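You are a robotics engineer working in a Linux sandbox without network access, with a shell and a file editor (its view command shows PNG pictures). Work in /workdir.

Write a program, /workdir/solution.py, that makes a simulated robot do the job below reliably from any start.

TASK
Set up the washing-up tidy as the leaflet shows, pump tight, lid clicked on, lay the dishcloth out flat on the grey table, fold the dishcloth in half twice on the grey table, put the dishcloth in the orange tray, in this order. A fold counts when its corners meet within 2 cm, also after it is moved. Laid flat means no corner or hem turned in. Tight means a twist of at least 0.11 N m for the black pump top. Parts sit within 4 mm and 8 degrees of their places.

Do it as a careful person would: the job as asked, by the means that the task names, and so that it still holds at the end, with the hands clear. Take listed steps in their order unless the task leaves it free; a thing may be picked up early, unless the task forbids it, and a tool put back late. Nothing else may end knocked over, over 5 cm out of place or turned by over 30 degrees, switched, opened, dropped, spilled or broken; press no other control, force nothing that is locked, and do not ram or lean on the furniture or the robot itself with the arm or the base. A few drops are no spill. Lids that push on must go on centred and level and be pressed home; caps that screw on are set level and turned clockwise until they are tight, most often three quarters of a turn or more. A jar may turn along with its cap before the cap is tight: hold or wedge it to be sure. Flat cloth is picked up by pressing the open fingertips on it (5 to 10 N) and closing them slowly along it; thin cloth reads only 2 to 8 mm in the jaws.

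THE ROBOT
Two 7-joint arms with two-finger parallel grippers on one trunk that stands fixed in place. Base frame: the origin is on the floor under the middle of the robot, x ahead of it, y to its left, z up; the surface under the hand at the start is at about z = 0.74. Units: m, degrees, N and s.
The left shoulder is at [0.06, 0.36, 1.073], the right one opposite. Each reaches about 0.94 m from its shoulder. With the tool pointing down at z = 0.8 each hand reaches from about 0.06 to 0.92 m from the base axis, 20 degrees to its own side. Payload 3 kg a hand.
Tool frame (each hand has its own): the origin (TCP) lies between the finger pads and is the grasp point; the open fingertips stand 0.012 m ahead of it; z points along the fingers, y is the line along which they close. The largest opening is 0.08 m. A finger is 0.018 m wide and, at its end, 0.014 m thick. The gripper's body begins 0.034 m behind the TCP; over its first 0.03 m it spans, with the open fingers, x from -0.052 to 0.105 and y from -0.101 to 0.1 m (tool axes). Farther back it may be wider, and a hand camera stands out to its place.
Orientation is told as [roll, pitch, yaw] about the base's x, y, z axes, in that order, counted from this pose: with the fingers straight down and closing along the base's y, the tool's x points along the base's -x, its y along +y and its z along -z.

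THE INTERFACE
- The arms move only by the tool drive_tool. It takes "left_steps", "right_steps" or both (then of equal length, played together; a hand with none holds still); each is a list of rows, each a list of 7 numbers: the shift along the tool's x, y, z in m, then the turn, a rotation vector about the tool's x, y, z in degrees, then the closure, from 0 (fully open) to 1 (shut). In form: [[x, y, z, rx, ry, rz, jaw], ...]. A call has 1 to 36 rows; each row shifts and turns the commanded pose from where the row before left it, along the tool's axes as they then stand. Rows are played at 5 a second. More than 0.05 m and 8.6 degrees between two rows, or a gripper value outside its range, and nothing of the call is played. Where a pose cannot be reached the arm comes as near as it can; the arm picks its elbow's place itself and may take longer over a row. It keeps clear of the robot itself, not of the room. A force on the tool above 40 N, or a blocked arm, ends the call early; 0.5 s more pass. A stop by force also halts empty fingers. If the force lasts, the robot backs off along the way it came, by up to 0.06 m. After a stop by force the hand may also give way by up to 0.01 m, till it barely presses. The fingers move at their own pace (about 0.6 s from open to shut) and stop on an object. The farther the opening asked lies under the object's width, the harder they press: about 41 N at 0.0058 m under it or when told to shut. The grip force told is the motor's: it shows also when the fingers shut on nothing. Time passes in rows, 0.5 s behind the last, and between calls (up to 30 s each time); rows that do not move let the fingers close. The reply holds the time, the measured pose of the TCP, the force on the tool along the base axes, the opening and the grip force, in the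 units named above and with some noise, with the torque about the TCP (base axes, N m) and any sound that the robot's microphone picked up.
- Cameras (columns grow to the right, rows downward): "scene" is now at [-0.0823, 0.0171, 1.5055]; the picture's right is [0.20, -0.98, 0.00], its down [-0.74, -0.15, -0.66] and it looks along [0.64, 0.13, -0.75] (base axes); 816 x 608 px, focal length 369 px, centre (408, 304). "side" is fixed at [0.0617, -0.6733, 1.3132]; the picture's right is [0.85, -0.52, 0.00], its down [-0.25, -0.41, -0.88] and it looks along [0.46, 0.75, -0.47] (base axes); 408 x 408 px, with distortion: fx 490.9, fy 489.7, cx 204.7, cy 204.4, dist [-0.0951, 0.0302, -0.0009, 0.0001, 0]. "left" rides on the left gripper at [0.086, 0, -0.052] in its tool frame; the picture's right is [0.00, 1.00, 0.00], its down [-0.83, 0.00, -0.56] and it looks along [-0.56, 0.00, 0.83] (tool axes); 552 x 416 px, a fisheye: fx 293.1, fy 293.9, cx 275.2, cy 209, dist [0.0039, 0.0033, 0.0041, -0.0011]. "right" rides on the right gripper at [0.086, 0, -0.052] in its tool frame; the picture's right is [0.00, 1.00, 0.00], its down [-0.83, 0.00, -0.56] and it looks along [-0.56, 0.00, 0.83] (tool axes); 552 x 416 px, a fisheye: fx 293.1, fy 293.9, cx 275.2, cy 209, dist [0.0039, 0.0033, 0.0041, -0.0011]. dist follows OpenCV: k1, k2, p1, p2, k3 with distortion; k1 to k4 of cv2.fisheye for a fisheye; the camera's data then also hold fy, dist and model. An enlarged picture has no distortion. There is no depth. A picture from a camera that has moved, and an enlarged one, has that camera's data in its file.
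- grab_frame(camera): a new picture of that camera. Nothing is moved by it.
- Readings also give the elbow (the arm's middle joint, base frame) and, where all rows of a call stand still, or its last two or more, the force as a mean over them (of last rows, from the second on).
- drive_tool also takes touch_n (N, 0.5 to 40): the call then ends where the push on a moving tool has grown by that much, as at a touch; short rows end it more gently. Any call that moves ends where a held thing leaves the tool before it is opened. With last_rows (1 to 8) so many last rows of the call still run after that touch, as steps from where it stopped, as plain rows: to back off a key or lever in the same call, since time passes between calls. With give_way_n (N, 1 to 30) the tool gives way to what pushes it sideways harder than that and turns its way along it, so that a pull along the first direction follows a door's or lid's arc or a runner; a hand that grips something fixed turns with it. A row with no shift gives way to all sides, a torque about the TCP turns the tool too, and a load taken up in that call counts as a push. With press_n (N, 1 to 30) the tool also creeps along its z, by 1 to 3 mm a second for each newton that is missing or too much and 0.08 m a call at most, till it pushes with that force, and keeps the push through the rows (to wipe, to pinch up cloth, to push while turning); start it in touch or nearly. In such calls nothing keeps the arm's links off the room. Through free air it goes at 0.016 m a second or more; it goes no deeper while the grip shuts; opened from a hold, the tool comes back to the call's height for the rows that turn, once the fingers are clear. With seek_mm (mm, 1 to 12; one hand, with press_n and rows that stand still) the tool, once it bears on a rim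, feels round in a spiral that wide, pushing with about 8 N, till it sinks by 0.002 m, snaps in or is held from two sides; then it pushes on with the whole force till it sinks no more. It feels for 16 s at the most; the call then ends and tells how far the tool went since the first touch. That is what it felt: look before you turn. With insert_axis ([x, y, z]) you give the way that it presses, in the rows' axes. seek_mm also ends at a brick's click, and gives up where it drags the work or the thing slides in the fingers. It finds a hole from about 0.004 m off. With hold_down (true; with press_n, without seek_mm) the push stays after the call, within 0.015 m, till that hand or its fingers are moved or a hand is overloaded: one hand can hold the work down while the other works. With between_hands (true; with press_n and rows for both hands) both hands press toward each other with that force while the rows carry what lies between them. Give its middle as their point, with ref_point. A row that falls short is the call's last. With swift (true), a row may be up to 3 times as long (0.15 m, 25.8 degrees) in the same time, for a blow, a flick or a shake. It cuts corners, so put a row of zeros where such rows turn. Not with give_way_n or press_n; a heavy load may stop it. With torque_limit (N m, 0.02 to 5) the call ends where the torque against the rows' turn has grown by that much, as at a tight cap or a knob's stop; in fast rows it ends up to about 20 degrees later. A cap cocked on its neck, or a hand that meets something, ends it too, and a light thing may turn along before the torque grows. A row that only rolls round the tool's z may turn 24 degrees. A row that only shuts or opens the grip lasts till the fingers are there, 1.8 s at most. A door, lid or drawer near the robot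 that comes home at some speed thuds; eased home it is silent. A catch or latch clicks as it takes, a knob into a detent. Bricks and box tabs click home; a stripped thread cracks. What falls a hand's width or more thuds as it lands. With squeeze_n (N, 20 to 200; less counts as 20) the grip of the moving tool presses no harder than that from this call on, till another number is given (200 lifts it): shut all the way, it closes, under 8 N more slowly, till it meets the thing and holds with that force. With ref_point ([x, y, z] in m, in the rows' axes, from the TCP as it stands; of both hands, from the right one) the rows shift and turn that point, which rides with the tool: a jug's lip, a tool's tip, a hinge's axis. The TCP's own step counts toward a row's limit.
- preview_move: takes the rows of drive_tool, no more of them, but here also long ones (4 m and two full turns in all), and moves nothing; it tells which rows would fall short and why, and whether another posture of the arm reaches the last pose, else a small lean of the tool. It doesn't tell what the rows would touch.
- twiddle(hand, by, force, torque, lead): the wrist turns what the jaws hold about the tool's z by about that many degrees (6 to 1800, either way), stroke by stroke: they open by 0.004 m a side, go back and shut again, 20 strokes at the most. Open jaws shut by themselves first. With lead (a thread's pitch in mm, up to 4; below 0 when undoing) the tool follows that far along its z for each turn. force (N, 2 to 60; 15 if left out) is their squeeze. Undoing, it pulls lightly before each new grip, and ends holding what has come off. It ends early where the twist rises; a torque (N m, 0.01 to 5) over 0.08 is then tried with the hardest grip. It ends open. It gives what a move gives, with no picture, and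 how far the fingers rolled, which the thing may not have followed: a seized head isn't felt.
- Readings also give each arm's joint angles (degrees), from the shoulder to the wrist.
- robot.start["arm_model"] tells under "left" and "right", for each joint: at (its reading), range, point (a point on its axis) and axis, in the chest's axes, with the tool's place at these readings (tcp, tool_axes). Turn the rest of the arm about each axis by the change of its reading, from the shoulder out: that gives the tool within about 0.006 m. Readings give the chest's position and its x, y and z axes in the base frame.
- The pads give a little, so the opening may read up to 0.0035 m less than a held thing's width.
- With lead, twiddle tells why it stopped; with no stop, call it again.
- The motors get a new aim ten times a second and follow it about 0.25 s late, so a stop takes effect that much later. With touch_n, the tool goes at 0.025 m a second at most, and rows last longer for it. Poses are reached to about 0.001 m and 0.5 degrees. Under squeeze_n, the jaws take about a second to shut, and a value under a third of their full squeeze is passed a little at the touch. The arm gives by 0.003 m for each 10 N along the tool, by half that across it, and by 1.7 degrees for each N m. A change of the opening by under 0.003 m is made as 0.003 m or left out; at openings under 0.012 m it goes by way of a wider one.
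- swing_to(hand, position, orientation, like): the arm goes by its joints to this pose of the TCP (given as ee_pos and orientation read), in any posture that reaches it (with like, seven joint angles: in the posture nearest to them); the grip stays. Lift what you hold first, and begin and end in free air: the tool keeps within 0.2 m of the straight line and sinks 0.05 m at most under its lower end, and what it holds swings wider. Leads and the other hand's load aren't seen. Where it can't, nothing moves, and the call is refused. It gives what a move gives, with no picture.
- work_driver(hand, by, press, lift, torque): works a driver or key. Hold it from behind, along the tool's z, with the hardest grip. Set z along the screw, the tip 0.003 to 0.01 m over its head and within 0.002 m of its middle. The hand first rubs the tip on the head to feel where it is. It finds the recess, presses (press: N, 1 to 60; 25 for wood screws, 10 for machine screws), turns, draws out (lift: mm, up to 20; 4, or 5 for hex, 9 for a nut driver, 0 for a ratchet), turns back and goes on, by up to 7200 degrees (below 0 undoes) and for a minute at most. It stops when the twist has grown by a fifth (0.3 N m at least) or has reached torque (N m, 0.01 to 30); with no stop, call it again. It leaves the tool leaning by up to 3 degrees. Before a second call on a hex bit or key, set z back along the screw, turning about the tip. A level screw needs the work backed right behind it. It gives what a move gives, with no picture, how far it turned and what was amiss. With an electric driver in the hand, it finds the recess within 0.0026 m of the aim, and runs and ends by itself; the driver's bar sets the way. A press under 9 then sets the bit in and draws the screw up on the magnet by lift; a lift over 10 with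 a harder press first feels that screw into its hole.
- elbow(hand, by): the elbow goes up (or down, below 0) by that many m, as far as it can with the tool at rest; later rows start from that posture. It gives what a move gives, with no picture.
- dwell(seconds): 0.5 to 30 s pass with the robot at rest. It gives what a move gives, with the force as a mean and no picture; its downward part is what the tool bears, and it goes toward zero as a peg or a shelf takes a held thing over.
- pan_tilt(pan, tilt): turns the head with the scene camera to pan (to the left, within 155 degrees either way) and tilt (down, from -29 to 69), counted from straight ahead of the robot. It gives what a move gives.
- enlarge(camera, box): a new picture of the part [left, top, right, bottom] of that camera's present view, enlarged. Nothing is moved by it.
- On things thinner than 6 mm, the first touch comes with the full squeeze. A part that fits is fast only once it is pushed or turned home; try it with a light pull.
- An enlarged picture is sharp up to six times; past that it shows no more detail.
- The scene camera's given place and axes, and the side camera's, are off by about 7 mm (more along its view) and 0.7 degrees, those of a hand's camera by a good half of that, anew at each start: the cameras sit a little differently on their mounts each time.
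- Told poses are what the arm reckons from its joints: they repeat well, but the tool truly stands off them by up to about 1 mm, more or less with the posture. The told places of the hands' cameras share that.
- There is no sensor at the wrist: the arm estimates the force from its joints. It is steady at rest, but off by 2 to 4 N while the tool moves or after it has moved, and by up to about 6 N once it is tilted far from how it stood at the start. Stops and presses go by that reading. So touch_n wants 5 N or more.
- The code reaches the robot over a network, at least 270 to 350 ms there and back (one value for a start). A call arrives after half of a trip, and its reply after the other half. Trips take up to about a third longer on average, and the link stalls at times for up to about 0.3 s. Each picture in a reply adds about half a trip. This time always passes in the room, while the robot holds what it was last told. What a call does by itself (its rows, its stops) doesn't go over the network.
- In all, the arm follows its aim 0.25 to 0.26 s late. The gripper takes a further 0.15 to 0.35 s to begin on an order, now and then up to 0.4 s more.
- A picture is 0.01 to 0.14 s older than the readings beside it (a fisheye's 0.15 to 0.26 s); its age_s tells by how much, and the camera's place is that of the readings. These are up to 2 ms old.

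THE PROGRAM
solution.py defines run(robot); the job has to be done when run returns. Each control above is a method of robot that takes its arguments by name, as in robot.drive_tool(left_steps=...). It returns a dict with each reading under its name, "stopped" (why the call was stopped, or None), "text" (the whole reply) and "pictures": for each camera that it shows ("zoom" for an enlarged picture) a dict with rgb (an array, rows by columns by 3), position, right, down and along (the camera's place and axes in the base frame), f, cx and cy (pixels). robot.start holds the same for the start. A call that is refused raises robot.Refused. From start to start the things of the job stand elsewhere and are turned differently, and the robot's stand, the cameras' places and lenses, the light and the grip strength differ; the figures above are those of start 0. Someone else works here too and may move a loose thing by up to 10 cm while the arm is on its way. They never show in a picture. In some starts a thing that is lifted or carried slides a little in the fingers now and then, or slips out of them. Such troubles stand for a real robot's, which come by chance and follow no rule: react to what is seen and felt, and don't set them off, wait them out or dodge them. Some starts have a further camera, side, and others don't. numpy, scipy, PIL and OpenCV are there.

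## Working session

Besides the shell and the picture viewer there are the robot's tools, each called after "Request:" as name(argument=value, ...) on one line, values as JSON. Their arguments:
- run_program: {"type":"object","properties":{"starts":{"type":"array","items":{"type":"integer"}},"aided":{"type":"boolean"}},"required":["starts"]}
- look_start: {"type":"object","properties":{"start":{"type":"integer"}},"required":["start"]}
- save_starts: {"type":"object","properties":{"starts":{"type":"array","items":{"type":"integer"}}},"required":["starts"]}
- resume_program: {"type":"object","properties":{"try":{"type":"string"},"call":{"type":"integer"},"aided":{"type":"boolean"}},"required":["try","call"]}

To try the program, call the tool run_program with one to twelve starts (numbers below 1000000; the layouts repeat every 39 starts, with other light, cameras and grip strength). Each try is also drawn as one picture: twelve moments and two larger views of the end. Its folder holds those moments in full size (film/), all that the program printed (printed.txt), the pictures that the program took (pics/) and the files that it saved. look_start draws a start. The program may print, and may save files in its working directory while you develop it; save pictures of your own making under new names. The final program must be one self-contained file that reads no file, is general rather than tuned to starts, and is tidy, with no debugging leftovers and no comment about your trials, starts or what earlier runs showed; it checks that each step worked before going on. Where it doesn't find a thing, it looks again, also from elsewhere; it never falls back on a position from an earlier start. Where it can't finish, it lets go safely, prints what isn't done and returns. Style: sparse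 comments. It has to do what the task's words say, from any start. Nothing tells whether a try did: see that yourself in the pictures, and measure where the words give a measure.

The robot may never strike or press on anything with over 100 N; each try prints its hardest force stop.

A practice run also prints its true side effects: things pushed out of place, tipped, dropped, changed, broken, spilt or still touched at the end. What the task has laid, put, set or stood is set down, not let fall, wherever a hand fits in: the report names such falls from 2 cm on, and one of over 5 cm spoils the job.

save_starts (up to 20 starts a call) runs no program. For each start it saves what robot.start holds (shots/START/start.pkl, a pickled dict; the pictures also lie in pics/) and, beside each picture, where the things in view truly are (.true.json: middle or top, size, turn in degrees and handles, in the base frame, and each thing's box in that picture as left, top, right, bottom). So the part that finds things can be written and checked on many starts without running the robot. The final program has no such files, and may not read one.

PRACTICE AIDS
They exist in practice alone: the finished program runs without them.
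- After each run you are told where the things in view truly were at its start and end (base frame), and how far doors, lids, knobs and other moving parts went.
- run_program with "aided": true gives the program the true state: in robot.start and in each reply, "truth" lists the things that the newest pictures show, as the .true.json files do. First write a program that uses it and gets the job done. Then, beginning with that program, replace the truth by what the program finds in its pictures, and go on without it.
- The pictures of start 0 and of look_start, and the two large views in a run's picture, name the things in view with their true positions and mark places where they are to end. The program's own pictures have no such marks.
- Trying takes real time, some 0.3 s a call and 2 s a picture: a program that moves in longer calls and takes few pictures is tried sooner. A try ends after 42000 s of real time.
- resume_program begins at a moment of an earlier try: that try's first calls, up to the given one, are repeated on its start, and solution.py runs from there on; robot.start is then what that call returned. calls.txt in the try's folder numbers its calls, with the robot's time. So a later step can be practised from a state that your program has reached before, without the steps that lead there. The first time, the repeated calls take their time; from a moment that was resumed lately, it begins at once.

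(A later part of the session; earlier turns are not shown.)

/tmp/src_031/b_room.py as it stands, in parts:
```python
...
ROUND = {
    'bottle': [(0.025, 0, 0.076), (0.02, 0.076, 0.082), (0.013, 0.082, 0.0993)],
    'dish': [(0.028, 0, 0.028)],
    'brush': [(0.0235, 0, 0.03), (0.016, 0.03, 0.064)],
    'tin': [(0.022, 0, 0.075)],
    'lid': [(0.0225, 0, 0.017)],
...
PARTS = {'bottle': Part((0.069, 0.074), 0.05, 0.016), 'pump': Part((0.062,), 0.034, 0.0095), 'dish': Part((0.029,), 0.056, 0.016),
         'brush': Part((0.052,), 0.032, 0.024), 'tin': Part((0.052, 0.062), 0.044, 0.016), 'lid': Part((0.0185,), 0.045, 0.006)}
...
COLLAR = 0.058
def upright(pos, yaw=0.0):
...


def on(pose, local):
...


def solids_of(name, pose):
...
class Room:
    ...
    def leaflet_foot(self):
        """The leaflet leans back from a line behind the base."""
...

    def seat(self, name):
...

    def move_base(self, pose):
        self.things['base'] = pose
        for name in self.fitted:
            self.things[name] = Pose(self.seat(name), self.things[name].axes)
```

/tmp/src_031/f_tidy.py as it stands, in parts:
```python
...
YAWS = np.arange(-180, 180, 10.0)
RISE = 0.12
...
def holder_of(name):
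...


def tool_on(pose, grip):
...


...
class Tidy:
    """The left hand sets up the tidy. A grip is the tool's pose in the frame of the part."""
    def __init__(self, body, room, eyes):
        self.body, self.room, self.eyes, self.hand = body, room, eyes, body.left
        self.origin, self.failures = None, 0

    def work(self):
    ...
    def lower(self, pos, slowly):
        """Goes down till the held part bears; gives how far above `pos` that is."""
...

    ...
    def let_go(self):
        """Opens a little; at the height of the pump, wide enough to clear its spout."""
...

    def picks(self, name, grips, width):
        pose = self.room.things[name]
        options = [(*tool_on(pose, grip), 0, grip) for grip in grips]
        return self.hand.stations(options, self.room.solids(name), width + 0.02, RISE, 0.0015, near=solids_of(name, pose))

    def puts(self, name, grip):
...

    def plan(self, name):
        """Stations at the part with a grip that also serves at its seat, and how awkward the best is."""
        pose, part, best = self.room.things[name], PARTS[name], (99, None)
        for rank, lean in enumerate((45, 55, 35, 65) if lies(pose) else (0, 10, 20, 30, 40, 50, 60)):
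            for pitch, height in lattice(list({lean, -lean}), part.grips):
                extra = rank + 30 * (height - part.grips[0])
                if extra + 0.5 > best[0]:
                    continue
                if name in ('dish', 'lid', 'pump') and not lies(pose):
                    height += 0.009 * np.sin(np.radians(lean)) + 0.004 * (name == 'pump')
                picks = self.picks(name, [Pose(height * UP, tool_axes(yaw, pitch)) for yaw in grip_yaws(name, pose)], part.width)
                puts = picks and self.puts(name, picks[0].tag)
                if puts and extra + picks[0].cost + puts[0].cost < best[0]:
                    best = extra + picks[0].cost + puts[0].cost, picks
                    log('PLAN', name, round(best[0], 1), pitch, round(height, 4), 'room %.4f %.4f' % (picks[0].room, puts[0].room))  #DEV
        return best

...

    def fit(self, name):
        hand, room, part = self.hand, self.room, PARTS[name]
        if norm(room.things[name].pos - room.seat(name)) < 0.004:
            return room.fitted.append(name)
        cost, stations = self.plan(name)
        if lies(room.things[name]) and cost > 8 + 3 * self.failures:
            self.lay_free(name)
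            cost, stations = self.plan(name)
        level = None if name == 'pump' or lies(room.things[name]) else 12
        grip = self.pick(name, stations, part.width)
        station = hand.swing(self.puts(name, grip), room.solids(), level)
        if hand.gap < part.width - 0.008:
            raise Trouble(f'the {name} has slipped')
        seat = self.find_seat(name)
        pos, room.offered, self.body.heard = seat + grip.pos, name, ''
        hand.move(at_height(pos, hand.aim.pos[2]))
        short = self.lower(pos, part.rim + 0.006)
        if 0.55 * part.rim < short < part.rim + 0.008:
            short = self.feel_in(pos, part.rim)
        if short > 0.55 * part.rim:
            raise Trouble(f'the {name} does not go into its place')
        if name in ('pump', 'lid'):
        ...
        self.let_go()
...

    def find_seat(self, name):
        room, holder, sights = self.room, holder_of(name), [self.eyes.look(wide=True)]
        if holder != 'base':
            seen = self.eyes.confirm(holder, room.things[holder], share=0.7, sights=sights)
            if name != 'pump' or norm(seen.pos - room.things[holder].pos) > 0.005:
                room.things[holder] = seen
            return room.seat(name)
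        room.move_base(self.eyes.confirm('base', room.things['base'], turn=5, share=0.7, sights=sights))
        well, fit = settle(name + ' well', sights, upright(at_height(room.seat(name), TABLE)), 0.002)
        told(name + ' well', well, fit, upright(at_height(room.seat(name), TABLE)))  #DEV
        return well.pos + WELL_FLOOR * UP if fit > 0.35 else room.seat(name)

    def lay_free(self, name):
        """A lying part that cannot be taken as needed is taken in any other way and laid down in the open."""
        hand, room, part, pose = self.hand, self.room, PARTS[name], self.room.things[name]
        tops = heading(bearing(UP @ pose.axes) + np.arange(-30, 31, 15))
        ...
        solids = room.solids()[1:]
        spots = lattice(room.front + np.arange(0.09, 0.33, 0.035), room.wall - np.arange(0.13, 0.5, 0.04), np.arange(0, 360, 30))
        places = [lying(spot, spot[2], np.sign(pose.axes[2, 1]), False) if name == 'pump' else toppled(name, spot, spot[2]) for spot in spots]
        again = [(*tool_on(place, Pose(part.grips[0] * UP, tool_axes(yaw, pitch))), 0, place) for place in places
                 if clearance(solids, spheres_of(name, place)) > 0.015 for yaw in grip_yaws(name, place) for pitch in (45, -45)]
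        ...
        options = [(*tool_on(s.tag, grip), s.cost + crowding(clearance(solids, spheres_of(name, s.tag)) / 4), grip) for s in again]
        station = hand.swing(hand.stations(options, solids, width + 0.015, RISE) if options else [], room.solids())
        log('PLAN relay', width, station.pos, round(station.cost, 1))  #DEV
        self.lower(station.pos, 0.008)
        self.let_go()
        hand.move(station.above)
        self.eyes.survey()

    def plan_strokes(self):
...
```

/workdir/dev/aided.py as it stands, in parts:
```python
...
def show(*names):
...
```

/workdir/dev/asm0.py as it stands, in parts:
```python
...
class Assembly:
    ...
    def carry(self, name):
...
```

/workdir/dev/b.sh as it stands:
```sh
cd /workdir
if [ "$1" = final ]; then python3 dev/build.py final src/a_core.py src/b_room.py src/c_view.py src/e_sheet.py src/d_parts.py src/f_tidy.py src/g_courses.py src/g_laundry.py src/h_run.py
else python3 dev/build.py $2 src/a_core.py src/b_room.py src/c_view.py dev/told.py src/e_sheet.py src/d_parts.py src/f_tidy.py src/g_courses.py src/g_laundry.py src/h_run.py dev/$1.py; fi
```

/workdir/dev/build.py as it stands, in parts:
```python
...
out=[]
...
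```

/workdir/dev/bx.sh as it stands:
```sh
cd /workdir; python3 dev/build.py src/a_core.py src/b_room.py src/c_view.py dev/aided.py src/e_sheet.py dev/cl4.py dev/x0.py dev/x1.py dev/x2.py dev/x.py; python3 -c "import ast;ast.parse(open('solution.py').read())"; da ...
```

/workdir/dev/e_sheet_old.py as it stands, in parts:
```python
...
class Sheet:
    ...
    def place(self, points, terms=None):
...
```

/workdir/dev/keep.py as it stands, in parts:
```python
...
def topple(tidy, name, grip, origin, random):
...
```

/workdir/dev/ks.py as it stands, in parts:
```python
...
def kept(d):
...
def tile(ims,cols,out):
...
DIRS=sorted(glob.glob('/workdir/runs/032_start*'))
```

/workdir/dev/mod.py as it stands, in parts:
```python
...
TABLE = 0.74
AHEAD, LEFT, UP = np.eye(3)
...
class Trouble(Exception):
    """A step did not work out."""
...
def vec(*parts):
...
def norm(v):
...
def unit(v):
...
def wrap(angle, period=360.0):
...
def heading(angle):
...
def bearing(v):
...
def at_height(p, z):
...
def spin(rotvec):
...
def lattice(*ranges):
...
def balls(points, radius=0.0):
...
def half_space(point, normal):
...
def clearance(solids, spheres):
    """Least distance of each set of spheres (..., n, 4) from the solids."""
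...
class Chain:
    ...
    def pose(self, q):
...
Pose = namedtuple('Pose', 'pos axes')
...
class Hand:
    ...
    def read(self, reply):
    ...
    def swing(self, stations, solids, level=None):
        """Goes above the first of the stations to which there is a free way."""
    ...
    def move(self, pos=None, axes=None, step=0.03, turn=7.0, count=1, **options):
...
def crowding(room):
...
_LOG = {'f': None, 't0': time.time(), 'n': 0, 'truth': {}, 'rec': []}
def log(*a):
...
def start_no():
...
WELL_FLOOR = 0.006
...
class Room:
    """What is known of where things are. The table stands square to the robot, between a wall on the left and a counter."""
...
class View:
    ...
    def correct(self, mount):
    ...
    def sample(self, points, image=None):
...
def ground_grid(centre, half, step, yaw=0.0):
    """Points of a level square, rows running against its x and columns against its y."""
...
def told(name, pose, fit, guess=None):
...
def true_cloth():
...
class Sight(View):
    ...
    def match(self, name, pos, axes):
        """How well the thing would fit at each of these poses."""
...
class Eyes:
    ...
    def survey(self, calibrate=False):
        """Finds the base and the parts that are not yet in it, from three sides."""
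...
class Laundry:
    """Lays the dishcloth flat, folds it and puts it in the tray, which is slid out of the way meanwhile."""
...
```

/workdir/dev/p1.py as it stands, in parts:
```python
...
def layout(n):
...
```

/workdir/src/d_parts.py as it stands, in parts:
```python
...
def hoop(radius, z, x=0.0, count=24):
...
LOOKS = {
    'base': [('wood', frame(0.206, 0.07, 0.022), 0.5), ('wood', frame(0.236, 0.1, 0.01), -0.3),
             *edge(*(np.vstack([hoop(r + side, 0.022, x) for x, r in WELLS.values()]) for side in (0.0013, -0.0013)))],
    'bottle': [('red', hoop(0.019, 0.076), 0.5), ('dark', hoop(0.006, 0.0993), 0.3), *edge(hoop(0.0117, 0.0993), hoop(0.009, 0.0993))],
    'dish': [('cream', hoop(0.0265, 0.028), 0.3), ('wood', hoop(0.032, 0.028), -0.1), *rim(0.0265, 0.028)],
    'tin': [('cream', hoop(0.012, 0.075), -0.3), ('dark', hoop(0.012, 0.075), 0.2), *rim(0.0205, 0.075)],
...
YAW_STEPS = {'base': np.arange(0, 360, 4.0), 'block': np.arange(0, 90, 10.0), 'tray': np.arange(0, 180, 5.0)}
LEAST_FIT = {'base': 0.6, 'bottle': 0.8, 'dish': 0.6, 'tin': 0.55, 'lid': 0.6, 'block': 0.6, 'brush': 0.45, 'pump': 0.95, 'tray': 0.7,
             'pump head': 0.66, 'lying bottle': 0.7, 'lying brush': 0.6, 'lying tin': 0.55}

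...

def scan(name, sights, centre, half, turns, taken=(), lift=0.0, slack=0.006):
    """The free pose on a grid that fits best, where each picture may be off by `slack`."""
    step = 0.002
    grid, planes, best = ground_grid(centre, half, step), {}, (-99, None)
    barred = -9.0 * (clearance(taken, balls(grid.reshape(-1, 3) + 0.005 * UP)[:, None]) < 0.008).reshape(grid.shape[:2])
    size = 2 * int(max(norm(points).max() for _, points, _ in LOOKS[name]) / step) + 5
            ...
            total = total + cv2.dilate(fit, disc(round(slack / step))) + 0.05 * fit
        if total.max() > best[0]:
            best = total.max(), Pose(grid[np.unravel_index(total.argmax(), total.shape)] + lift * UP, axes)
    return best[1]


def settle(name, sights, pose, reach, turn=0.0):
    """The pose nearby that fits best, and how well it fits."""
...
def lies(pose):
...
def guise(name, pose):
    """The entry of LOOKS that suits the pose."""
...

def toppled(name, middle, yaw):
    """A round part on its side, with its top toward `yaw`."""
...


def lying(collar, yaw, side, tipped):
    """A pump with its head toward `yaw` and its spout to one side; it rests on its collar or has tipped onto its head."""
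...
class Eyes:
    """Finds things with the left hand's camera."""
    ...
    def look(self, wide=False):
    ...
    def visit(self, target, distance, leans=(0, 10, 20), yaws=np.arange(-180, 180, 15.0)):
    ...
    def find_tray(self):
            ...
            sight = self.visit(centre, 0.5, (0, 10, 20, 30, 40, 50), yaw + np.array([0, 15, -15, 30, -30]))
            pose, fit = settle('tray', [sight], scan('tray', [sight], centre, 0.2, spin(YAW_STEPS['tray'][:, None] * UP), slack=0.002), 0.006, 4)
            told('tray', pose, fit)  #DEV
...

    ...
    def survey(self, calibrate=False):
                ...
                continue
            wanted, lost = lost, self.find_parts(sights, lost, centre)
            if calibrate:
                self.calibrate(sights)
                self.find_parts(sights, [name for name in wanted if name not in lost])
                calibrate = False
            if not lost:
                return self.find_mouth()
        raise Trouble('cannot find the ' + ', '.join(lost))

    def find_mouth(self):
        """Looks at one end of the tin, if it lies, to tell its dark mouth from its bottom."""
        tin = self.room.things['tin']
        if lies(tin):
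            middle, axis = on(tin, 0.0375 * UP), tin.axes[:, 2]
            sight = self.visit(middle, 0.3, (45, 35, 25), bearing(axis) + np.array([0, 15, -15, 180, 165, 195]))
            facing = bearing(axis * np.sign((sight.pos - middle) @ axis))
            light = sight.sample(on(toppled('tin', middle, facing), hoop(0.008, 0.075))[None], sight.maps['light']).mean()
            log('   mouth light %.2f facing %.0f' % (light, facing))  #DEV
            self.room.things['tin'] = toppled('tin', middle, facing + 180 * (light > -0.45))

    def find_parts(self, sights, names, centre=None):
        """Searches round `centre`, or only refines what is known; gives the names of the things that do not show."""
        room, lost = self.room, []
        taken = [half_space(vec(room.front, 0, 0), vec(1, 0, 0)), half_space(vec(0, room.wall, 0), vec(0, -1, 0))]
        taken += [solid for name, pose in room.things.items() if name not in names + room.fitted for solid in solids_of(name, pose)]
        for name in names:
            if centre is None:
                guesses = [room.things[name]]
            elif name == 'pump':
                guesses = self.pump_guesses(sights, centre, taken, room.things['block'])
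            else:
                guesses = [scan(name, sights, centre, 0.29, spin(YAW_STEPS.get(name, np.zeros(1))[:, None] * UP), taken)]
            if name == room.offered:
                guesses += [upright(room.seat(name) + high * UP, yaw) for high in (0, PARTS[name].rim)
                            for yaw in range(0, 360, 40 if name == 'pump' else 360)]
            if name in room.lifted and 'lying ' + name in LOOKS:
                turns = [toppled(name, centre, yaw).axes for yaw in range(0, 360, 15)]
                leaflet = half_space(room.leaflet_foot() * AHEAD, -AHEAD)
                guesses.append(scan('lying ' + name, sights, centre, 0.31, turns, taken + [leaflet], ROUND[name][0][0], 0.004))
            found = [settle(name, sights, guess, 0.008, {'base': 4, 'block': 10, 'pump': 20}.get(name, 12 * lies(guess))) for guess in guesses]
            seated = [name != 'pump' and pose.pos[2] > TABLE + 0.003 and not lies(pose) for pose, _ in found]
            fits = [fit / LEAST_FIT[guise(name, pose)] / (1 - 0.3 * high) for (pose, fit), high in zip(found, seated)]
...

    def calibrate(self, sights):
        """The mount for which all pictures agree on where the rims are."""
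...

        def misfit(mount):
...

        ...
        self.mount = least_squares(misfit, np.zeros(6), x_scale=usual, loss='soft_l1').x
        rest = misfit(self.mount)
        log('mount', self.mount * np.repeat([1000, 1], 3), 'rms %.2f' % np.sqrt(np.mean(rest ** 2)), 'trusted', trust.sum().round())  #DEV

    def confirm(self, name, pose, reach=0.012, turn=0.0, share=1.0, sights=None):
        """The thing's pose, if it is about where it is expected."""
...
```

```bash
cd /workdir; cat > dev/fits.py <<'E'
import sys,glob,re,collections,numpy as np
F=collections.defaultdict(list)
for run in sys.argv[1:]:
  for d in sorted(glob.glob('/workdir/runs/%s_start*'%run)):
    for l in open(d+'/log.txt'):
        m=re.match(r'\s+SEEN (.*) fit ([-\d.]+) at \[(.*?)\]',l)
        if not m: continue
        z=float(m[3].split()[2]); e=re.search(r'err \[(.*?)\].*tilt (\S+)',l)
        err=np.hypot(*map(float,e[1].split())) if e else -1
        key=(m[1],'confirm' if 'moved' in l else 'survey(rel)','high' if z>0.743 else 'table','LY' if e and float(e[2])>45 else '')
        F[key].append((float(m[2]),err))
for k in sorted(F):
    a=np.array(F[k]); good=a[a[:,1]<(6 if not k[3] and k[0]!='pump' else 60)]; bad=a[a[:,1]>=(6 if not k[3] and k[0]!='pump' else 60)]
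    print(' '.join(k).ljust(34),'n',len(good),'fit',np.percentile(good[:,0],[0,5,50,100]).round(2) if len(good) else '','err',np.percentile(good[:,1],[50,95,100]).round(1) if len(good) else '','| bad',[(f,round(e)) for f,e in bad.tolist()][:8])
E
python3 dev/fits.py 030 031
```

```text
base confirm table                 n 92 fit [0.14 0.59 0.88 1.3 ] err [1.3 3.2 4.9] | bad [(0.54, 7)]
base survey(rel) table             n 105 fit [0.66 0.89 1.41 2.22] err [1.8 3.7 5.9] | bad [(0.64, 7), (0.81, 7), (1.04, 8), (1.07, 7)]
block survey(rel) table            n 103 fit [0.93 1.02 2.16 2.52] err [1.2 3.6 5.6] | bad [(0.83, 6), (0.82, 7), (1.23, 7), (1.39, 7)]
bottle confirm high                n 33 fit [1.17 1.3  1.67 1.78] err [1.2 3.4 4.1] | bad [(0.67, 17), (0.65, 17), (0.68, 17), (0.64, 17), (0.67, 17), (0.64, 17)]
bottle confirm high LY             n 11 fit [0.8  0.92 1.08 1.41] err [27.8 48.6 49.6] | bad [(0.88, 455), (0.9, 447), (0.83, 446), (0.5, 408), (0.53, 408), (0.97, 68)]
bottle confirm table               n 22 fit [1.38 1.4  1.65 1.73] err [1.1 1.8 2.7] | bad [(0.08, 77), (0.49, 58)]
bottle survey(rel) high LY         n 13 fit [1.39 1.39 1.65 1.82] err [30.3 50.1 50.8] | bad [(0.72, 212), (1.14, 428), (1.15, 421), (0.7, 210), (1.16, 426), (0.72, 210), (1.32, 406), (0.7, 212)]
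bottle survey(rel) table           n 49 fit [0.99 1.03 1.6  2.11] err [2.  4.8 6. ] | bad [(1.35, 7), (1.42, 6), (1.22, 6)]
bottle survey(rel) table LY        n 0 fit  err  | bad [(0.67, 322)]
bottle well confirm table          n 21 fit [0.01 0.01 0.78 0.93] err [1.1 2.7 4.5] | bad []
brush confirm high                 n 10 fit [0.5  0.51 0.6  0.73] err [3.4 4.5 4.8] | bad [(0.85, 23), (0.82, 36), (0.0, 73)]
brush confirm high LY              n 6 fit [0.87 0.89 0.97 1.21] err [29.3 36.4 37.5] | bad []
brush confirm table                n 13 fit [0.66 0.67 0.77 0.91] err [3.  4.1 4.2] | bad []
brush survey(rel) high             n 0 fit  err  | bad [(1.96, 36), (1.92, 36), (1.89, 36)]
brush survey(rel) high LY          n 6 fit [1.63 1.64 1.72 1.81] err [32.5 34.9 35.1] | bad [(1.68, 451), (1.66, 451), (1.63, 452), (1.7, 452), (1.69, 451)]
brush survey(rel) table            n 87 fit [0.58 0.73 1.71 2.2 ] err [1.3 4.1 4.7] | bad [(0.45, 324), (0.4, 324), (0.38, 306), (0.44, 326), (0.39, 324), (0.39, 326), (1.66, 9), (1.26, 8)]
dish confirm high                  n 23 fit [1.15 1.17 1.39 1.51] err [1.3 2.  2.1] | bad []
dish confirm table                 n 14 fit [1.05 1.1  1.28 1.43] err [1.1 2.4 2.4] | bad [(0.14, 52)]
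dish survey(rel) table             n 83 fit [0.57 0.71 1.9  2.38] err [2.  4.4 5.9] | bad [(0.59, 7), (0.53, 9), (0.34, 430), (0.38, 517), (0.63, 7), (0.37, 495), (0.83, 7), (1.08, 7)]
dish well confirm table            n 12 fit [0.64 0.65 0.8  0.89] err [1.1 2.  2. ] | bad []
lid confirm high                   n 8 fit [0.63 0.65 0.74 1.04] err [1.8 2.3 2.5] | bad []
lid confirm table                  n 9 fit [1.1  1.12 1.29 1.37] err [1.5 2.2 2.2] | bad []
lid survey(rel) table              n 100 fit [0.71 0.89 2.07 2.29] err [1.5 3.8 5.9] | bad [(0.63, 6), (0.73, 7), (0.57, 376), (1.26, 7), (1.07, 6)]
lid survey(rel) table LY           n 0 fit  err  | bad [(0.73, 382), (0.71, 382)]
pump confirm high                  n 65 fit [0.9  1.01 1.21 1.65] err [1.6 4.3 5.1] | bad []
pump confirm high LY               n 30 fit [1.59 1.63 1.97 2.24] err [1.5 3.2 4.3] | bad []
pump survey(rel) high              n 4 fit [1.29 1.33 1.58 1.66] err [0.7 2.4 2.7] | bad []
pump survey(rel) high LY           n 83 fit [0.96 1.24 1.84 2.09] err [2.  5.2 7.6] | bad []
tin confirm high                   n 18 fit [0.51 0.71 1.15 1.52] err [1.3 2.4 2.5] | bad []
tin confirm table                  n 10 fit [1.09 1.09 1.23 1.37] err [0.9 1.6 1.6] | bad []
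tin survey(rel) table              n 101 fit [0.4  0.67 2.05 2.52] err [1.8 3.8 5.8] | bad [(0.52, 9), (0.33, 443), (0.3, 442), (0.84, 6), (1.07, 7), (1.0, 9)]
tin survey(rel) table LY           n 0 fit  err  | bad [(0.42, 258), (0.37, 259), (0.25, 167)]
tin well confirm table             n 9 fit [0.9  0.9  0.9  0.93] err [0.8 2.4 2.6] | bad []
tray survey(rel) table             n 91 fit [0.9  1.   1.18 1.31] err [1.7 3.4 4.4] | bad []
```

```bash
cd /workdir; cp -r src /tmp/src_032; python3 - <<'E'
import re
p='src/d_parts.py'; s=open(p).read()
def rep(a,b):
    global s
    assert s.count(a)==1,(s.count(a),a)
    s=s.replace(a,b)
rep("""LEAST_FIT = {'base': 0.6, 'bottle': 0.8, 'dish': 0.6, 'tin': 0.55, 'lid': 0.6, 'block': 0.6, 'brush': 0.45, 'pump': 0.95, 'tray': 0.7,
             'pump head': 0.66, 'lying bottle': 0.7, 'lying brush': 0.6, 'lying tin': 0.55}""",
"""LEAST_FIT = {'base': 0.6, 'bottle': 0.9, 'dish': 0.6, 'tin': 0.6, 'lid': 0.6, 'block': 0.6, 'brush': 0.78, 'pump': 0.95, 'tray': 0.7,
             'pump head': 0.66, 'lying bottle': 0.76, 'lying brush': 0.84, 'lying tin': 0.5}""")
rep('''def scan(name, sights, centre, half, turns, taken=(), lift=0.0, slack=0.006):
    """The free pose on a grid that fits best, where each picture may be off by `slack`."""
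    step = 0.002
    grid, planes, best = ground_grid(centre, half, step), {}, (-99, None)
''','''def scan(name, sights, centre, half, turns, taken=(), lift=0.0, slack=0.006):
    """Free poses on a grid that fit better than those round them, the best first; each picture may be off by `slack`."""
    step = 0.002
    grid, planes, totals = ground_grid(centre, half, step), {}, []
''')
rep('''        if total.max() > best[0]:
            best = total.max(), Pose(grid[np.unravel_index(total.argmax(), total.shape)] + lift * UP, axes)
    return best[1]
''','''        totals.append(total.astype(np.float32))
    best, turn = np.max(totals, 0), np.argmax(totals, 0)
    peaks = sorted(zip(*np.nonzero(best == ndimage.maximum_filter(best, 21))), key=lambda peak: -best[peak])
    return [Pose(grid[peak] + lift * UP, turns[turn[peak]]) for peak in peaks[:6]]
''')
rep("UP), slack=0.002), 0.006, 4)","UP), slack=0.002)[0], 0.006, 4)")
a=s.index("            wanted, lost = lost, self.find_parts"); b=s.index("    def calibrate")
s=s[:a]+'''            if calibrate:
                self.find_parts(sights, lost, centre)
                self.calibrate(sights)
            lost, calibrate = self.find_parts(sights, lost, centre), False
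            if not lost:
                return self.find_mouth(sights)
        raise Trouble('cannot find the ' + ', '.join(lost))

    def find_mouth(self, sights):
        """Tells the dark mouth of a lying tin from its bottom."""
        tin = self.room.things['tin']
        if lies(tin):
            middle, yaws = middle_of('tin', tin), bearing(tin.axes[:, 2]) + np.array([0, 180])
            facing = lambda sight, yaw: unit(sight.pos - middle - 0.0375 * heading(yaw)) @ heading(yaw)
            with suppress(Trouble):
                sights = sights + [self.visit(middle, 0.3, (45, 35, 25, 15), lattice(yaws, (0, 20, -20, 40, -40)).sum(1))]
            sight, yaw = max(((sight, yaw) for sight in sights for yaw in yaws), key=lambda view: facing(*view))
            light = sight.sample(on(toppled('tin', middle, yaw), hoop(0.006, 0.075))[None], sight.maps['light']).mean()
            log('   mouth light %.2f at %.0f facing %.2f' % (light, yaw, facing(sight, yaw)))  #DEV
            self.room.things['tin'] = toppled('tin', middle, yaw + 180 * (light > -0.45))

    def find_parts(self, sights, names, centre):
        """Searches round `centre`; gives the names of the things that do not show."""
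        room, lost = self.room, []
        taken = [half_space(vec(room.front, 0, 0), AHEAD), half_space(vec(0, room.wall, 0), -LEFT)]
        taken += [solid for name, pose in room.things.items() if name not in names + room.fitted for solid in solids_of(name, pose)]
        for name in names:
            found = [settle(name, sights, guess, 0.008 + 0.004 * lies(guess), {'base': 4, 'block': 10, 'pump': 20}.get(name, 15 * lies(guess)))
                     for guess in self.guesses(name, sights, centre, taken)]
            fits = [fit / LEAST_FIT[guise(name, pose)] / (1 - 0.35 * self.half_hidden(name, pose)) for pose, fit in found]
            if name in room.lifted or name == 'base': log('   guesses', [(guise(name, p), round(f, 2)) for p, f in found][:9])  #DEV
            told(name, found[np.argmax(fits)][0], max(fits))  #DEV
            if max(fits) > 1 or name not in room.things:
                room.place(name, found[np.argmax(fits)][0])
            if max(fits) > 1:
                taken += solids_of(name, room.things[name])
            else:
                lost.append(name)
        return lost

    def half_hidden(self, name, pose):
        if name == 'base':
            return bool(self.room.fitted) and norm(pose.pos - self.room.things[name].pos) < 0.012
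        return name != 'pump' and pose.pos[2] > TABLE + 0.003 and not lies(pose)

    def guesses(self, name, sights, centre, taken):
        """Rough poses of a thing: where it stands or lies free, and in or on its seat."""
        room = self.room
        taken = taken + ([] if name == 'base' else [half_space(room.leaflet_foot() * AHEAD, -AHEAD)])
        if name == 'pump':
            turns = [lying(centre, yaw, side, False).axes for yaw in range(0, 360, 15) for side in (1, -1)]
            rough = scan(name, sights, centre, 0.31, turns, taken, 0.017, 0.004)[0]
            poses = [lying(on(rough, COLLAR * UP), bearing(rough.axes[:, 2]), side, tipped) for side in (1, -1) for tipped in (False, True)]
            poses += [upright(room.things['block'].pos + 0.006 * UP, yaw) for yaw in range(0, 360, 40)]
        elif name == 'base' and room.fitted:
            known = room.things[name]
            poses = [known] + scan(name, sights, known.pos, 0.12, spin(np.arange(-40, 41, 4)[:, None] * UP) @ known.axes, taken)[:1]
        else:
            poses = scan(name, sights, centre, 0.29, spin(YAW_STEPS.get(name, np.zeros(1))[:, None] * UP), taken)[:1]
        if name == room.offered:
            poses += [upright(room.seat(name) + high * UP, yaw) for high in (0, PARTS[name].rim) for yaw in range(0, 360, 40 if name == 'pump' else 360)]
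        if name in room.lifted and 'lying ' + name in LOOKS:
            turns = [toppled(name, centre, yaw).axes for yaw in range(0, 360, 15)]
            rough = scan('lying ' + name, sights, centre, 0.31, turns, taken, ROUND[name][0][0], 0.004)
            ways = [(pose, 0) for pose in rough] if name == 'tin' else [(rough[0], 0), (rough[0], 180)]
            poses += [toppled(name, middle_of(name, pose), bearing(pose.axes[:, 2]) + turn) for pose, turn in ways]
        return poses

'''+s[b:]
rep('''def toppled(name, middle, yaw):''','''def middle_of(name, pose):
    return on(pose, ROUND[name][-1][-1] / 2 * UP)


def toppled(name, middle, yaw):''')
rep('''        rest = misfit(self.mount)
        log('mount', self.mount * np.repeat([1000, 1], 3), 'rms %.2f' % np.sqrt(np.mean(rest ** 2)), 'trusted', trust.sum().round())  #DEV
''','''        log('mount', self.mount * np.repeat([1000, 1], 3), 'rms %.2f' % np.sqrt(np.mean(misfit(self.mount) ** 2)), 'trusted', trust.sum().round())  #DEV
        for sight in sights:
            sight.correct(self.mount)
''')
open(p,'w').write(s)

p='src/b_room.py'; s=open(p).read()
rep('''    def move_base(self, pose):
        self.things['base'] = pose
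        for name in self.fitted:
            self.things[name] = Pose(self.seat(name), self.things[name].axes)
''','''    def place(self, name, pose):
        """Notes where a thing is; what is fitted to the base goes along with it."""
        self.things[name] = pose
        for part in self.fitted * (name == 'base'):
            self.things[part] = Pose(self.seat(part), self.things[part].axes)
''')
open(p,'w').write(s)
E
grep -n "move_base" src/*.py dev/r_*.py; cat dev/p9.py dev/p1.py
```

```text
src/f_tidy.py:179:        room.move_base(self.eyes.confirm('base', room.things['base'], turn=5, share=0.7, sights=sights))
"""Planning for toppled parts."""
from p1 import *
mod.trace=lambda *a:None; mod.log=lambda *a:None
for n in map(int,sys.argv[1:]):
    f=Fake(n); body=Body(f); room=layout(n); job=Tidy(body,room,None); h=body.left; r=np.random.default_rng(n); out=[]
    body.right.park(room.solids()); body.left.park(room.solids())
    for name in PARTS:
        if name in('bottle','brush','tin'):
            o=room.things[name]
            while 1:
                p=toppled(name,o.pos+r.normal(0,.04,3),r.uniform(0,360))
                if clearance(room.solids(name)[1:],spheres_of(name,p))>0.002 and p.pos[0]>room.front+.04: break
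            room.things[name]=p; t0=time.process_time()
            try:
                cost,st=job.plan(name); out.append('%s %.1f'%(name,cost))
                if cost>8:
                    def pick(name,stations,width):
                        if not stations: raise Trouble('no pick')
                        s=h.swing(stations,room.solids()); job.g=s.tag; room.things.pop(name); return s.tag
                    class Ey:
                        def survey(s):
                            P=h.aim; room.things[name]=Pose(P.pos-RISE*UP-P.axes@job.g.axes.T@job.g.pos,P.axes@job.g.axes.T)
                    job.pick=pick; job.eyes=Ey(); job.lay_free(name); cost,st=job.plan(name); out.append('-> %.1f'%cost)
                if not st: raise Trouble('no plan')
                s=h.swing(st,room.solids()); grip=s.tag
                h.load=spheres_of(name,Pose(-grip.pos@grip.axes,grip.axes.T)); room.things.pop(name)
                h.swing(job.puts(name,grip),room.solids())
            except Trouble as e: out.append('!!! %s'%e)
            out.append('(%.0fs) |'%(time.process_time()-t0))
        h.load=np.zeros((0,4))
        room.things[name]=upright(room.seat(name),bearing(room.things['base'].axes[:,0])-90); room.fitted.append(name)
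    print(n,*out,flush=True)
"""Planning of all assembly steps on the saved layouts."""
import sys,time; sys.path.insert(0,'/workdir/dev')
from fake import *
from told import NAMES
def layout(n):
    T=truth(n); room=Room(); t=T['grey table']['top']; room.front=t[0]-0.357; room.wall=t[1]+0.459
    for k,t in T.items():
        name=NAMES.get(k)
        if k=='dishcloth': room.cloth=balls([vec(np.array(t['centre'][:2])+d,TABLE+.008) for d in lattice(*[np.arange(-.05,.051,.025)]*2)],.02)
        if name in(None,'leaflet'): continue
        c=np.array(t['centre'])
        if name!='pump': room.things[name]=upright(at_height(c,TABLE),t['yaw'])
        elif t['tilt']<20: room.things[name]=upright(c-.0085*heading(t['yaw']-90)-.045*UP,t['yaw']-90)
        else:
            y=t['yaw']-90+62.6*(t['tilt']>100); room.things[name]=lying(c+.014*heading(y)-.007*heading(y+90),y,1,t['tilt']>100)
    return room
if __name__=='__main__':
  for n in map(int,sys.argv[1:]):
    print('=====',n); f=Fake(n); body=Body(f); room=layout(n); job=Tidy(body,room,None); t0=time.time()
    mod.trace=lambda *a:None
    body.right.park(room.solids()); body.left.park(room.solids())
    for name in list(PARTS)[:int(os.environ.get('N',6))]:
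        try:
            h=body.left; st=job.plan(name)
            if not st and name=='pump':
                def pick(name,stations,width):
                    s=h.swing(stations,room.solids()); print('   end grip %.1f room %.4f'%(s.cost,s.room)); job.g=s.tag; room.things.pop(name); return s.tag
                class Ey:
                    def survey(s):
                        P=h.aim; room.things['pump']=Pose(P.pos-RISE*UP-P.axes@job.g.axes.T@job.g.pos,P.axes@job.g.axes.T)
                job.pick=pick; job.eyes=Ey(); job.lay_pump_free(); st=job.plan(name)
            if not st: raise Trouble('no plan')
            s=h.swing(st,room.solids()); grip=s.tag
            h.load=spheres_of(name,Pose(-grip.pos@grip.axes,grip.axes.T)); room.things.pop(name)
            h.swing(job.puts(name,grip),room.solids(),level=None if name=='pump' else 12)
        except Trouble as e: print('   !!!',name,e)
        h.load=np.zeros((0,4))
        room.things[name]=upright(room.seat(name),bearing(room.things['base'].axes[:,0])-90); room.fitted.append(name)
        if name=='pump':
            try: h.swing(job.plan_strokes(),room.solids())
            except Trouble as e: print('   !!!',e)
    print('   cpu %.0f'%(time.time()-t0))
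```

```bash
cd /workdir; python3 - <<'E'
def rep(a,b):
    global s
    assert s.count(a)==1,(s.count(a),a)
    s=s.replace(a,b)
p='src/d_parts.py'; s=open(p).read()
rep('''            fits = [fit / LEAST_FIT[guise(name, pose)] / (1 - 0.35 * self.half_hidden(name, pose)) for pose, fit in found]
''','''            hidden = [bool(room.fitted) if name == 'base' else name != 'pump' and pose.pos[2] > TABLE + 0.003 and not lies(pose) for pose, _ in found]
            fits = [fit / LEAST_FIT[guise(name, pose)] / (0.65 if partly else 1) for (pose, fit), partly in zip(found, hidden)]
''')
a=s.index("    def half_hidden"); b=s.index("    def guesses")
s=s[:a]+s[b:]
open(p,'w').write(s)

p='src/f_tidy.py'; s=open(p).read()
rep('''        self.origin, self.failures = None, 0
''','''        self.origin, self.failures, self.random = None, 0, np.random.default_rng(0)
''')
rep('''        options = [(*tool_on(pose, grip), 0, grip) for grip in grips]
        return self.hand.stations(options, self.room.solids(name), width''','''        options = [(*tool_on(pose, grip), self.random.uniform(0, self.failures), grip) for grip in grips]
        return self.hand.stations(options, self.room.solids(name), width''')
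rep('''    def plan(self, name):
        """Stations at the part with a grip that also serves at its seat, and how awkward the best is."""
        pose, part, best = self.room.things[name], PARTS[name], (99, None)
        for rank, lean in enumerate((45, 55, 35, 65) if lies(pose) else (0, 10, 20, 30, 40, 50, 60)):
''','''    def free_spots(self):
        return lattice(self.room.front + np.arange(0.09, 0.33, 0.035), self.room.wall - np.arange(0.13, 0.5, 0.04), [TABLE])

    def stands(self, name, grip):
        solids, spots = self.room.solids(name), self.free_spots()
        spaces = clearance(solids[1:], balls(spots + 0.02 * UP, ROUND[name][0][0])[:, None])
        options = [(*tool_on(upright(spot, yaw), grip), crowding(space / 4), grip) for spot, space in zip(spots, spaces) if space > 0.015 for yaw in YAWS[::3]]
        return options and self.hand.stations(options, solids, PARTS[name].width + 0.012, RISE, keep=150)

    def plan(self, name):
        """How awkward the best grip is that also serves to put the part down, and its stations."""
        pose, part, best = self.room.things[name], PARTS[name], (99, None)
        for rank, lean in enumerate((45, 55, 35, 65, 75) if lies(pose) else (0, 10, 20, 30, 40, 50, 60)):
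''')
rep("puts = picks and self.puts(name, picks[0].tag)","puts = picks and (self.stands if lies(pose) and name != 'pump' else self.puts)(name, picks[0].tag)")
rep('''        cost, stations = self.plan(name)
        if lies(room.things[name]) and cost > 8 + 3 * self.failures:
            self.lay_free(name)
            cost, stations = self.plan(name)
        level = None if name == 'pump' or lies(room.things[name]) else 12
        grip = self.pick(name, stations, part.width)
        station = hand.swing(self.puts(name, grip), room.solids(), level)
        if hand.gap < part.width - 0.008:
            raise Trouble(f'the {name} has slipped')
''','''        if lies(room.things[name]) and self.plan(name)[0] > 8 + 3 * self.failures:
            self.lay_free(name)
        while lies(room.things[name]) and name != 'pump':
            self.set_down(name, self.stands(name, self.pick(name, self.plan(name)[1], part.width)))
        grip = self.pick(name, self.plan(name)[1], part.width)
        station = self.carry(name, self.puts(name, grip), None if name == 'pump' else 12)
''')
rep('''    def fit(self, name):
''','''    def carry(self, name, stations, level=None):
        width = self.hand.gap
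        station = self.hand.swing(stations, self.room.solids(), level)
        if self.hand.gap < 0.75 * width:
            raise Trouble(f'the {name} has slipped')
        return station

    def set_down(self, name, stations):
        station = self.carry(name, stations)
        log('PLAN set down', station.pos, round(station.cost, 1))  #DEV
        self.lower(station.pos, 0.012)
        self.let_go()
        self.hand.move(at_height(self.hand.pos, station.above[2]))
        self.eyes.survey()

    def fit(self, name):
''')
rep('''        if short > 0.55 * part.rim:
            raise Trouble(f'the {name} does not go''','''        if not -0.0045 < short < 0.55 * part.rim:
            raise Trouble(f'the {name} does not go''')
a=s.index("    def find_seat"); b=s.index("    def lay_free")
s=s[:a]+'''    def find_seat(self, name):
        """Looks past the held part; where that hides too much, the holder stays where it was last seen."""
        room, holder, sights = self.room, holder_of(name), [self.eyes.look(wide=True)]
        with suppress(Trouble):
            known = room.things[holder]
            seen = self.eyes.confirm(holder, known, turn=5 * (holder == 'base'), sights=sights)
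            if name != 'pump' or norm(seen.pos - known.pos) > 0.005:
                room.place(holder, seen)
        if holder != 'base':
            return room.seat(name)
        well, fit = settle(name + ' well', sights, upright(at_height(room.seat(name), TABLE)), 0.002)
        told(name + ' well', well, fit, upright(at_height(room.seat(name), TABLE)))  #DEV
        return well.pos + WELL_FLOOR * UP if fit > 0.35 else room.seat(name)

'''+s[b:]
rep('''        spots = lattice(room.front + np.arange(0.09, 0.33, 0.035), room.wall - np.arange(0.13, 0.5, 0.04), np.arange(0, 360, 30))
        places = [lying(spot, spot[2], np.sign(pose.axes[2, 1]), False) if name == 'pump' else toppled(name, spot, spot[2]) for spot in spots]
''','''        places = [lying(spot, yaw, np.sign(pose.axes[2, 1]), False) if name == 'pump' else toppled(name, spot, yaw)
                  for spot in self.free_spots() for yaw in YAWS[::3]]
''')
rep('''        station = hand.swing(hand.stations(options, solids, width + 0.015, RISE) if options else [], room.solids())
        log('PLAN relay', width, station.pos, round(station.cost, 1))  #DEV
        self.lower(station.pos, 0.008)
        self.let_go()
        hand.move(station.above)
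        self.eyes.survey()
''','''        log('PLAN relay', width)  #DEV
        self.set_down(name, options and hand.stations(options, solids, width + 0.015, RISE))
''')
open(p,'w').write(s)
E
cat dev/keep.py > dev/r_mix.py; cat >> dev/r_mix.py <<'E'
_run, _pick = run, Tidy.pick
def pick(self, name, stations, width):
    origin = self.room.things[name]
    grip = _pick(self, name, stations, width)
    if name in _LOG.get('topple', []) and not lies(origin):
        _LOG['topple'].remove(name)
        topple(self, name, grip, origin, np.random.default_rng(start_no()))
        raise Trouble('toppled ' + name)
    return grip
Tidy.pick = pick
def run(robot):
    n = start_no(); _LOG['keep'] = 'x'
    _LOG['cap'] = 2200; _LOG['cloth first'] = range(1000, 2000)
    if 2000 <= n < 3000:
        _LOG['topple'] = [['bottle', 'tin'], ['brush', 'tin'], ['bottle', 'brush']][n % 3]; Laundry.work = lambda self: None
    if 1000 <= n < 2000: Tidy.work = lambda self: None
    try: _run(robot)
    except TimeoutError: log('FAILED cap'); print('cap')
    C, op, top = true_cloth()
    print('corners apart %.0f mm, open %.2f' % (1000 * norm(C[:, None] - C).max(), op))
E
sh dev/b.sh r_mix mod; cd dev; cat > q10.py <<'E'
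from p1 import *
for n in range(20):
    r=layout(n); print(n,'%.3f foot %.3f'%(r.front,r.leaflet_foot()-r.front),' '.join('%s %.3f'%(k[:3],p.pos[0]-r.front) for k,p in r.things.items() if k!='tray'))
E
python3 q10.py
```

```text
0 0.391 foot 0.450 bas 0.346 bot 0.136 dis 0.087 tin 0.219 bru 0.094 pum 0.251 lid 0.248 blo 0.198
1 0.291 foot 0.450 bas 0.348 bot 0.217 dis 0.068 tin 0.293 bru 0.044 pum 0.146 lid 0.079 blo 0.216
2 0.291 foot 0.450 bas 0.373 bot 0.153 dis 0.078 tin 0.265 bru 0.095 pum 0.220 lid 0.046 blo 0.245
3 0.291 foot 0.450 bas 0.307 bot 0.110 dis 0.069 tin 0.321 bru 0.133 pum 0.349 lid 0.157 blo 0.220
4 0.391 foot 0.458 bas 0.368 bot 0.217 dis 0.071 tin 0.194 bru 0.142 pum 0.062 lid 0.115 blo 0.233
5 0.341 foot 0.450 bas 0.356 bot 0.299 dis 0.054 tin 0.072 bru 0.088 pum 0.131 lid 0.231 blo 0.210
6 0.341 foot 0.450 bas 0.371 bot 0.377 dis 0.270 tin 0.106 bru 0.272 pum 0.034 lid 0.264 blo 0.186
7 0.341 foot 0.450 bas 0.359 bot 0.236 dis 0.131 tin 0.077 bru 0.085 pum 0.231 lid 0.048 blo 0.166
8 0.241 foot 0.450 bas 0.341 bot 0.158 dis 0.184 tin 0.249 bru 0.279 pum 0.137 lid 0.094 blo 0.240
9 0.391 foot 0.462 bas 0.402 bot 0.185 dis 0.118 tin 0.222 bru 0.110 pum 0.270 lid 0.148 blo 0.219
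10 0.291 foot 0.450 bas 0.389 bot 0.276 dis 0.220 tin 0.209 bru 0.183 pum 0.287 lid 0.042 blo 0.287
11 0.291 foot 0.450 bas 0.318 bot 0.216 dis 0.125 tin 0.130 bru 0.115 pum 0.446 lid 0.043 blo 0.232
12 0.441 foot 0.474 bas 0.412 bot 0.290 dis 0.163 tin 0.254 bru 0.071 pum 0.011 lid 0.259 blo 0.120
13 0.341 foot 0.450 bas 0.377 bot 0.060 dis 0.176 tin 0.069 bru 0.157 pum 0.238 lid 0.083 blo 0.266
14 0.391 foot 0.450 bas 0.377 bot 0.126 dis 0.305 tin 0.155 bru 0.077 pum 0.127 lid 0.244 blo 0.242
15 0.291 foot 0.450 bas 0.367 bot 0.386 dis 0.068 tin 0.062 bru 0.167 pum 0.248 lid 0.277 blo 0.249
16 0.391 foot 0.450 bas 0.351 bot 0.191 dis 0.066 tin 0.224 bru 0.088 pum 0.160 lid 0.201 blo 0.208
17 0.291 foot 0.453 bas 0.388 bot 0.237 dis 0.027 tin 0.104 bru 0.153 pum 0.147 lid 0.358 blo 0.266
18 0.291 foot 0.450 bas 0.353 bot 0.259 dis 0.053 tin 0.057 bru 0.289 pum 0.139 lid 0.052 blo 0.241
19 0.391 foot 0.450 bas 0.359 bot 0.135 dis 0.322 tin 0.065 bru 0.242 pum 0.068 lid 0.065 blo 0.242
```

```bash
cd /workdir; sed -i 's/\[half_space(room.leaflet_foot() \* AHEAD, -AHEAD)\])/[half_space((room.leaflet_foot() + 0.02) * AHEAD, -AHEAD)])/' src/d_parts.py; sh dev/b.sh r_mix mod; cd dev; cat > z7.py <<'E'
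from ks import *
import time
mod.log=lambda *a:None
class B: left=None
for d in DIRS[int(sys.argv[1])::2]:
    K=kept(d); ks=[k for k in K if k['tag']=='survey']; room=Room(); room.front,room.wall=K[-1]['edges']; centre=vec(room.front+0.23,room.wall-0.25,TABLE)
    room.things={n:Pose(*p) for n,p in ks[0]['things'].items() if n in('base','block')}; room.lifted={'brush','bottle','tin'}
    e=Eyes(B,room); S=[sight(k) for k in ks]; out=[]; t0=time.time()
    def told(name,pose,fit,guess=None):
        T=ks[0]['truth'][name]
        if name in room.lifted or fit<1.1: out.append('%s %s%s %.2f err %.0f'%(name,'LY' if T['tilt']>45 else 'UP','ly' if lies(pose) else 'up',fit,1000*norm((middle_of(name,pose)-T['centre'])[:2]) if name in ROUND else 0)+(' yaw %.0f'%bearing(pose.axes[:,2])+str([k['tag'].split()[-1] for k in K if k['tag'].startswith('lying '+name)][:1]) if lies(pose) else ''))
    mod.told=told
    lost=e.find_parts(S,['base','bottle','dish','tin','lid','block','brush','pump'],centre)
    tin=room.things['tin']
    if lies(tin):
        middle=middle_of('tin',tin); row=[]
        for s in S+[sight(k) for k in K if k['tag']=='mouth']:
            for yaw in bearing(tin.axes[:,2])+np.array([0,180]):
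                f=unit(s.pos-middle-0.0375*heading(yaw))@heading(yaw)
                if f>0.1: row.append('%.0f:%.2f>%.2f'%(wrap(yaw),f,s.sample(on(toppled('tin',middle,yaw),hoop(0.006,0.075))[None],s.maps['light']).mean()))
        out.append('\n      '+' '.join(row))
    print(d[-3:],lost,' | '.join(out),'%.0fs'%(time.time()-t0),flush=True)
E
(python3 z7.py 0 > /tmp/a.txt 2>&1 & python3 z7.py 1 > /tmp/b.txt 2>&1; wait; cat /tmp/a.txt /tmp/b.txt)
```

```text
156 [] bottle LYly 1.27 err 2 yaw -39['347'] | tin LYly 1.10 err 504 yaw -150['218'] | brush LYly 1.40 err 1 yaw 158['156'] | 
      30:0.16>-1.14 30:0.29>-1.31 25s
158 ['tin'] bottle LYly 1.35 err 2 yaw -94['256'] | tin LYly 0.97 err 375 yaw -162['321'] | brush LYly 1.32 err 2 yaw 22['22'] | 
      -162:0.22>-1.08 26s
161 [] bottle LYly 1.24 err 3 yaw -56['305'] | tin LYly 1.50 err 6 yaw 24['20'] | brush LYly 1.28 err 1 yaw 81['?'] | 
      24:0.21>-1.59 24:0.35>-2.32 -156:0.45>-0.32 24:0.40>-2.41 25s
163 [] bottle LYly 1.33 err 3 yaw -68['290'] | tin LYly 1.15 err 2 yaw -46['312'] | brush LYly 1.36 err 2 yaw -120['240'] | 
      134:0.36>-0.46 -46:0.39>-1.95 25s
166 [] bottle LYly 1.26 err 3 yaw 0['1'] | tin LYly 1.11 err 165 yaw 41['253'] | brush LYly 1.31 err 1 yaw -117['243'] | 
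      41:0.17>-0.42 41:0.25>-0.37 -139:0.44>-0.27 26s
168 [] bottle LYly 1.23 err 2 yaw -86['274'] | tin LYly 1.31 err 7 yaw 128['125'] | brush LYly 1.31 err 2 yaw -168['190'] | 
      -52:0.15>-0.44 -52:0.40>-0.54 128:0.36>-2.59 26s
157 [] bottle LYly 1.37 err 3 yaw -110['248'] | tin LYly 1.35 err 3 yaw 48['226'] | brush LYly 1.36 err 2 yaw -87['268'] | 
      -132:0.25>-1.21 -132:0.50>-2.08 -132:0.12>-0.90 25s
159 [] bottle LYly 1.28 err 5 yaw -84['279'] | tin LYly 1.37 err 7 yaw 136['138'] | brush UPup 1.33 err 2 | 
      136:0.14>-0.59 136:0.13>-0.53 136:0.20>-0.93 -44:0.38>-0.26 136:0.38>-2.04 26s
162 [] bottle LYly 1.24 err 5 yaw -73['285'] | tin LYly 1.35 err 7 yaw -64['113'] | brush LYly 1.31 err 1 yaw 83['84'] | 
      -64:0.40>-0.28 116:0.37>-2.33 25s
164 ['tin'] bottle LYly 1.28 err 2 yaw -61['298'] | tin LYly 1.00 err 290 yaw -18['126'] | brush LYly 1.28 err 0 yaw -82['277'] | 
      162:0.15>-0.41 162:0.26>-0.39 162:0.12>-0.69 162:0.39>-0.17 26s
167 [] bottle LYly 1.35 err 0 yaw -130['238'] | tin LYly 1.05 err 256 yaw 89['265'] | brush LYly 1.34 err 0 yaw -125['234'] | 
      -91:0.23>-0.34 26s
170 ['tin'] bottle LYly 1.25 err 1 yaw -62['296'] | tin LYly 0.93 err 451 yaw -162['312'] | brush LYly 1.25 err 1 yaw -146['212'] | 
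       26s
```

```bash
cd /workdir/dev; cat > z8.py <<'E'
from ks import *
ims=[]
for d in DIRS:
    if d[-3:] not in sys.argv[1:]: continue
    K=kept(d); ks=[k for k in K if k['tag']=='survey']; c=np.array(ks[0]['truth']['tin']['centre'])
    row=[]
    for k in (ks+ks)[:3]:
        s=sight(k); g=ground_grid(at_height(c,TABLE+0.022),0.09,0.001)
        row.append(np.clip(128+160*s.sample(g,s.maps['light']),0,255).astype(np.uint8))
    ims+=row
tile(ims,6,'/tmp/z8.png')
E
python3 z8.py 156 158 166 164 167 170 161 163
```

```text
(no output)
```

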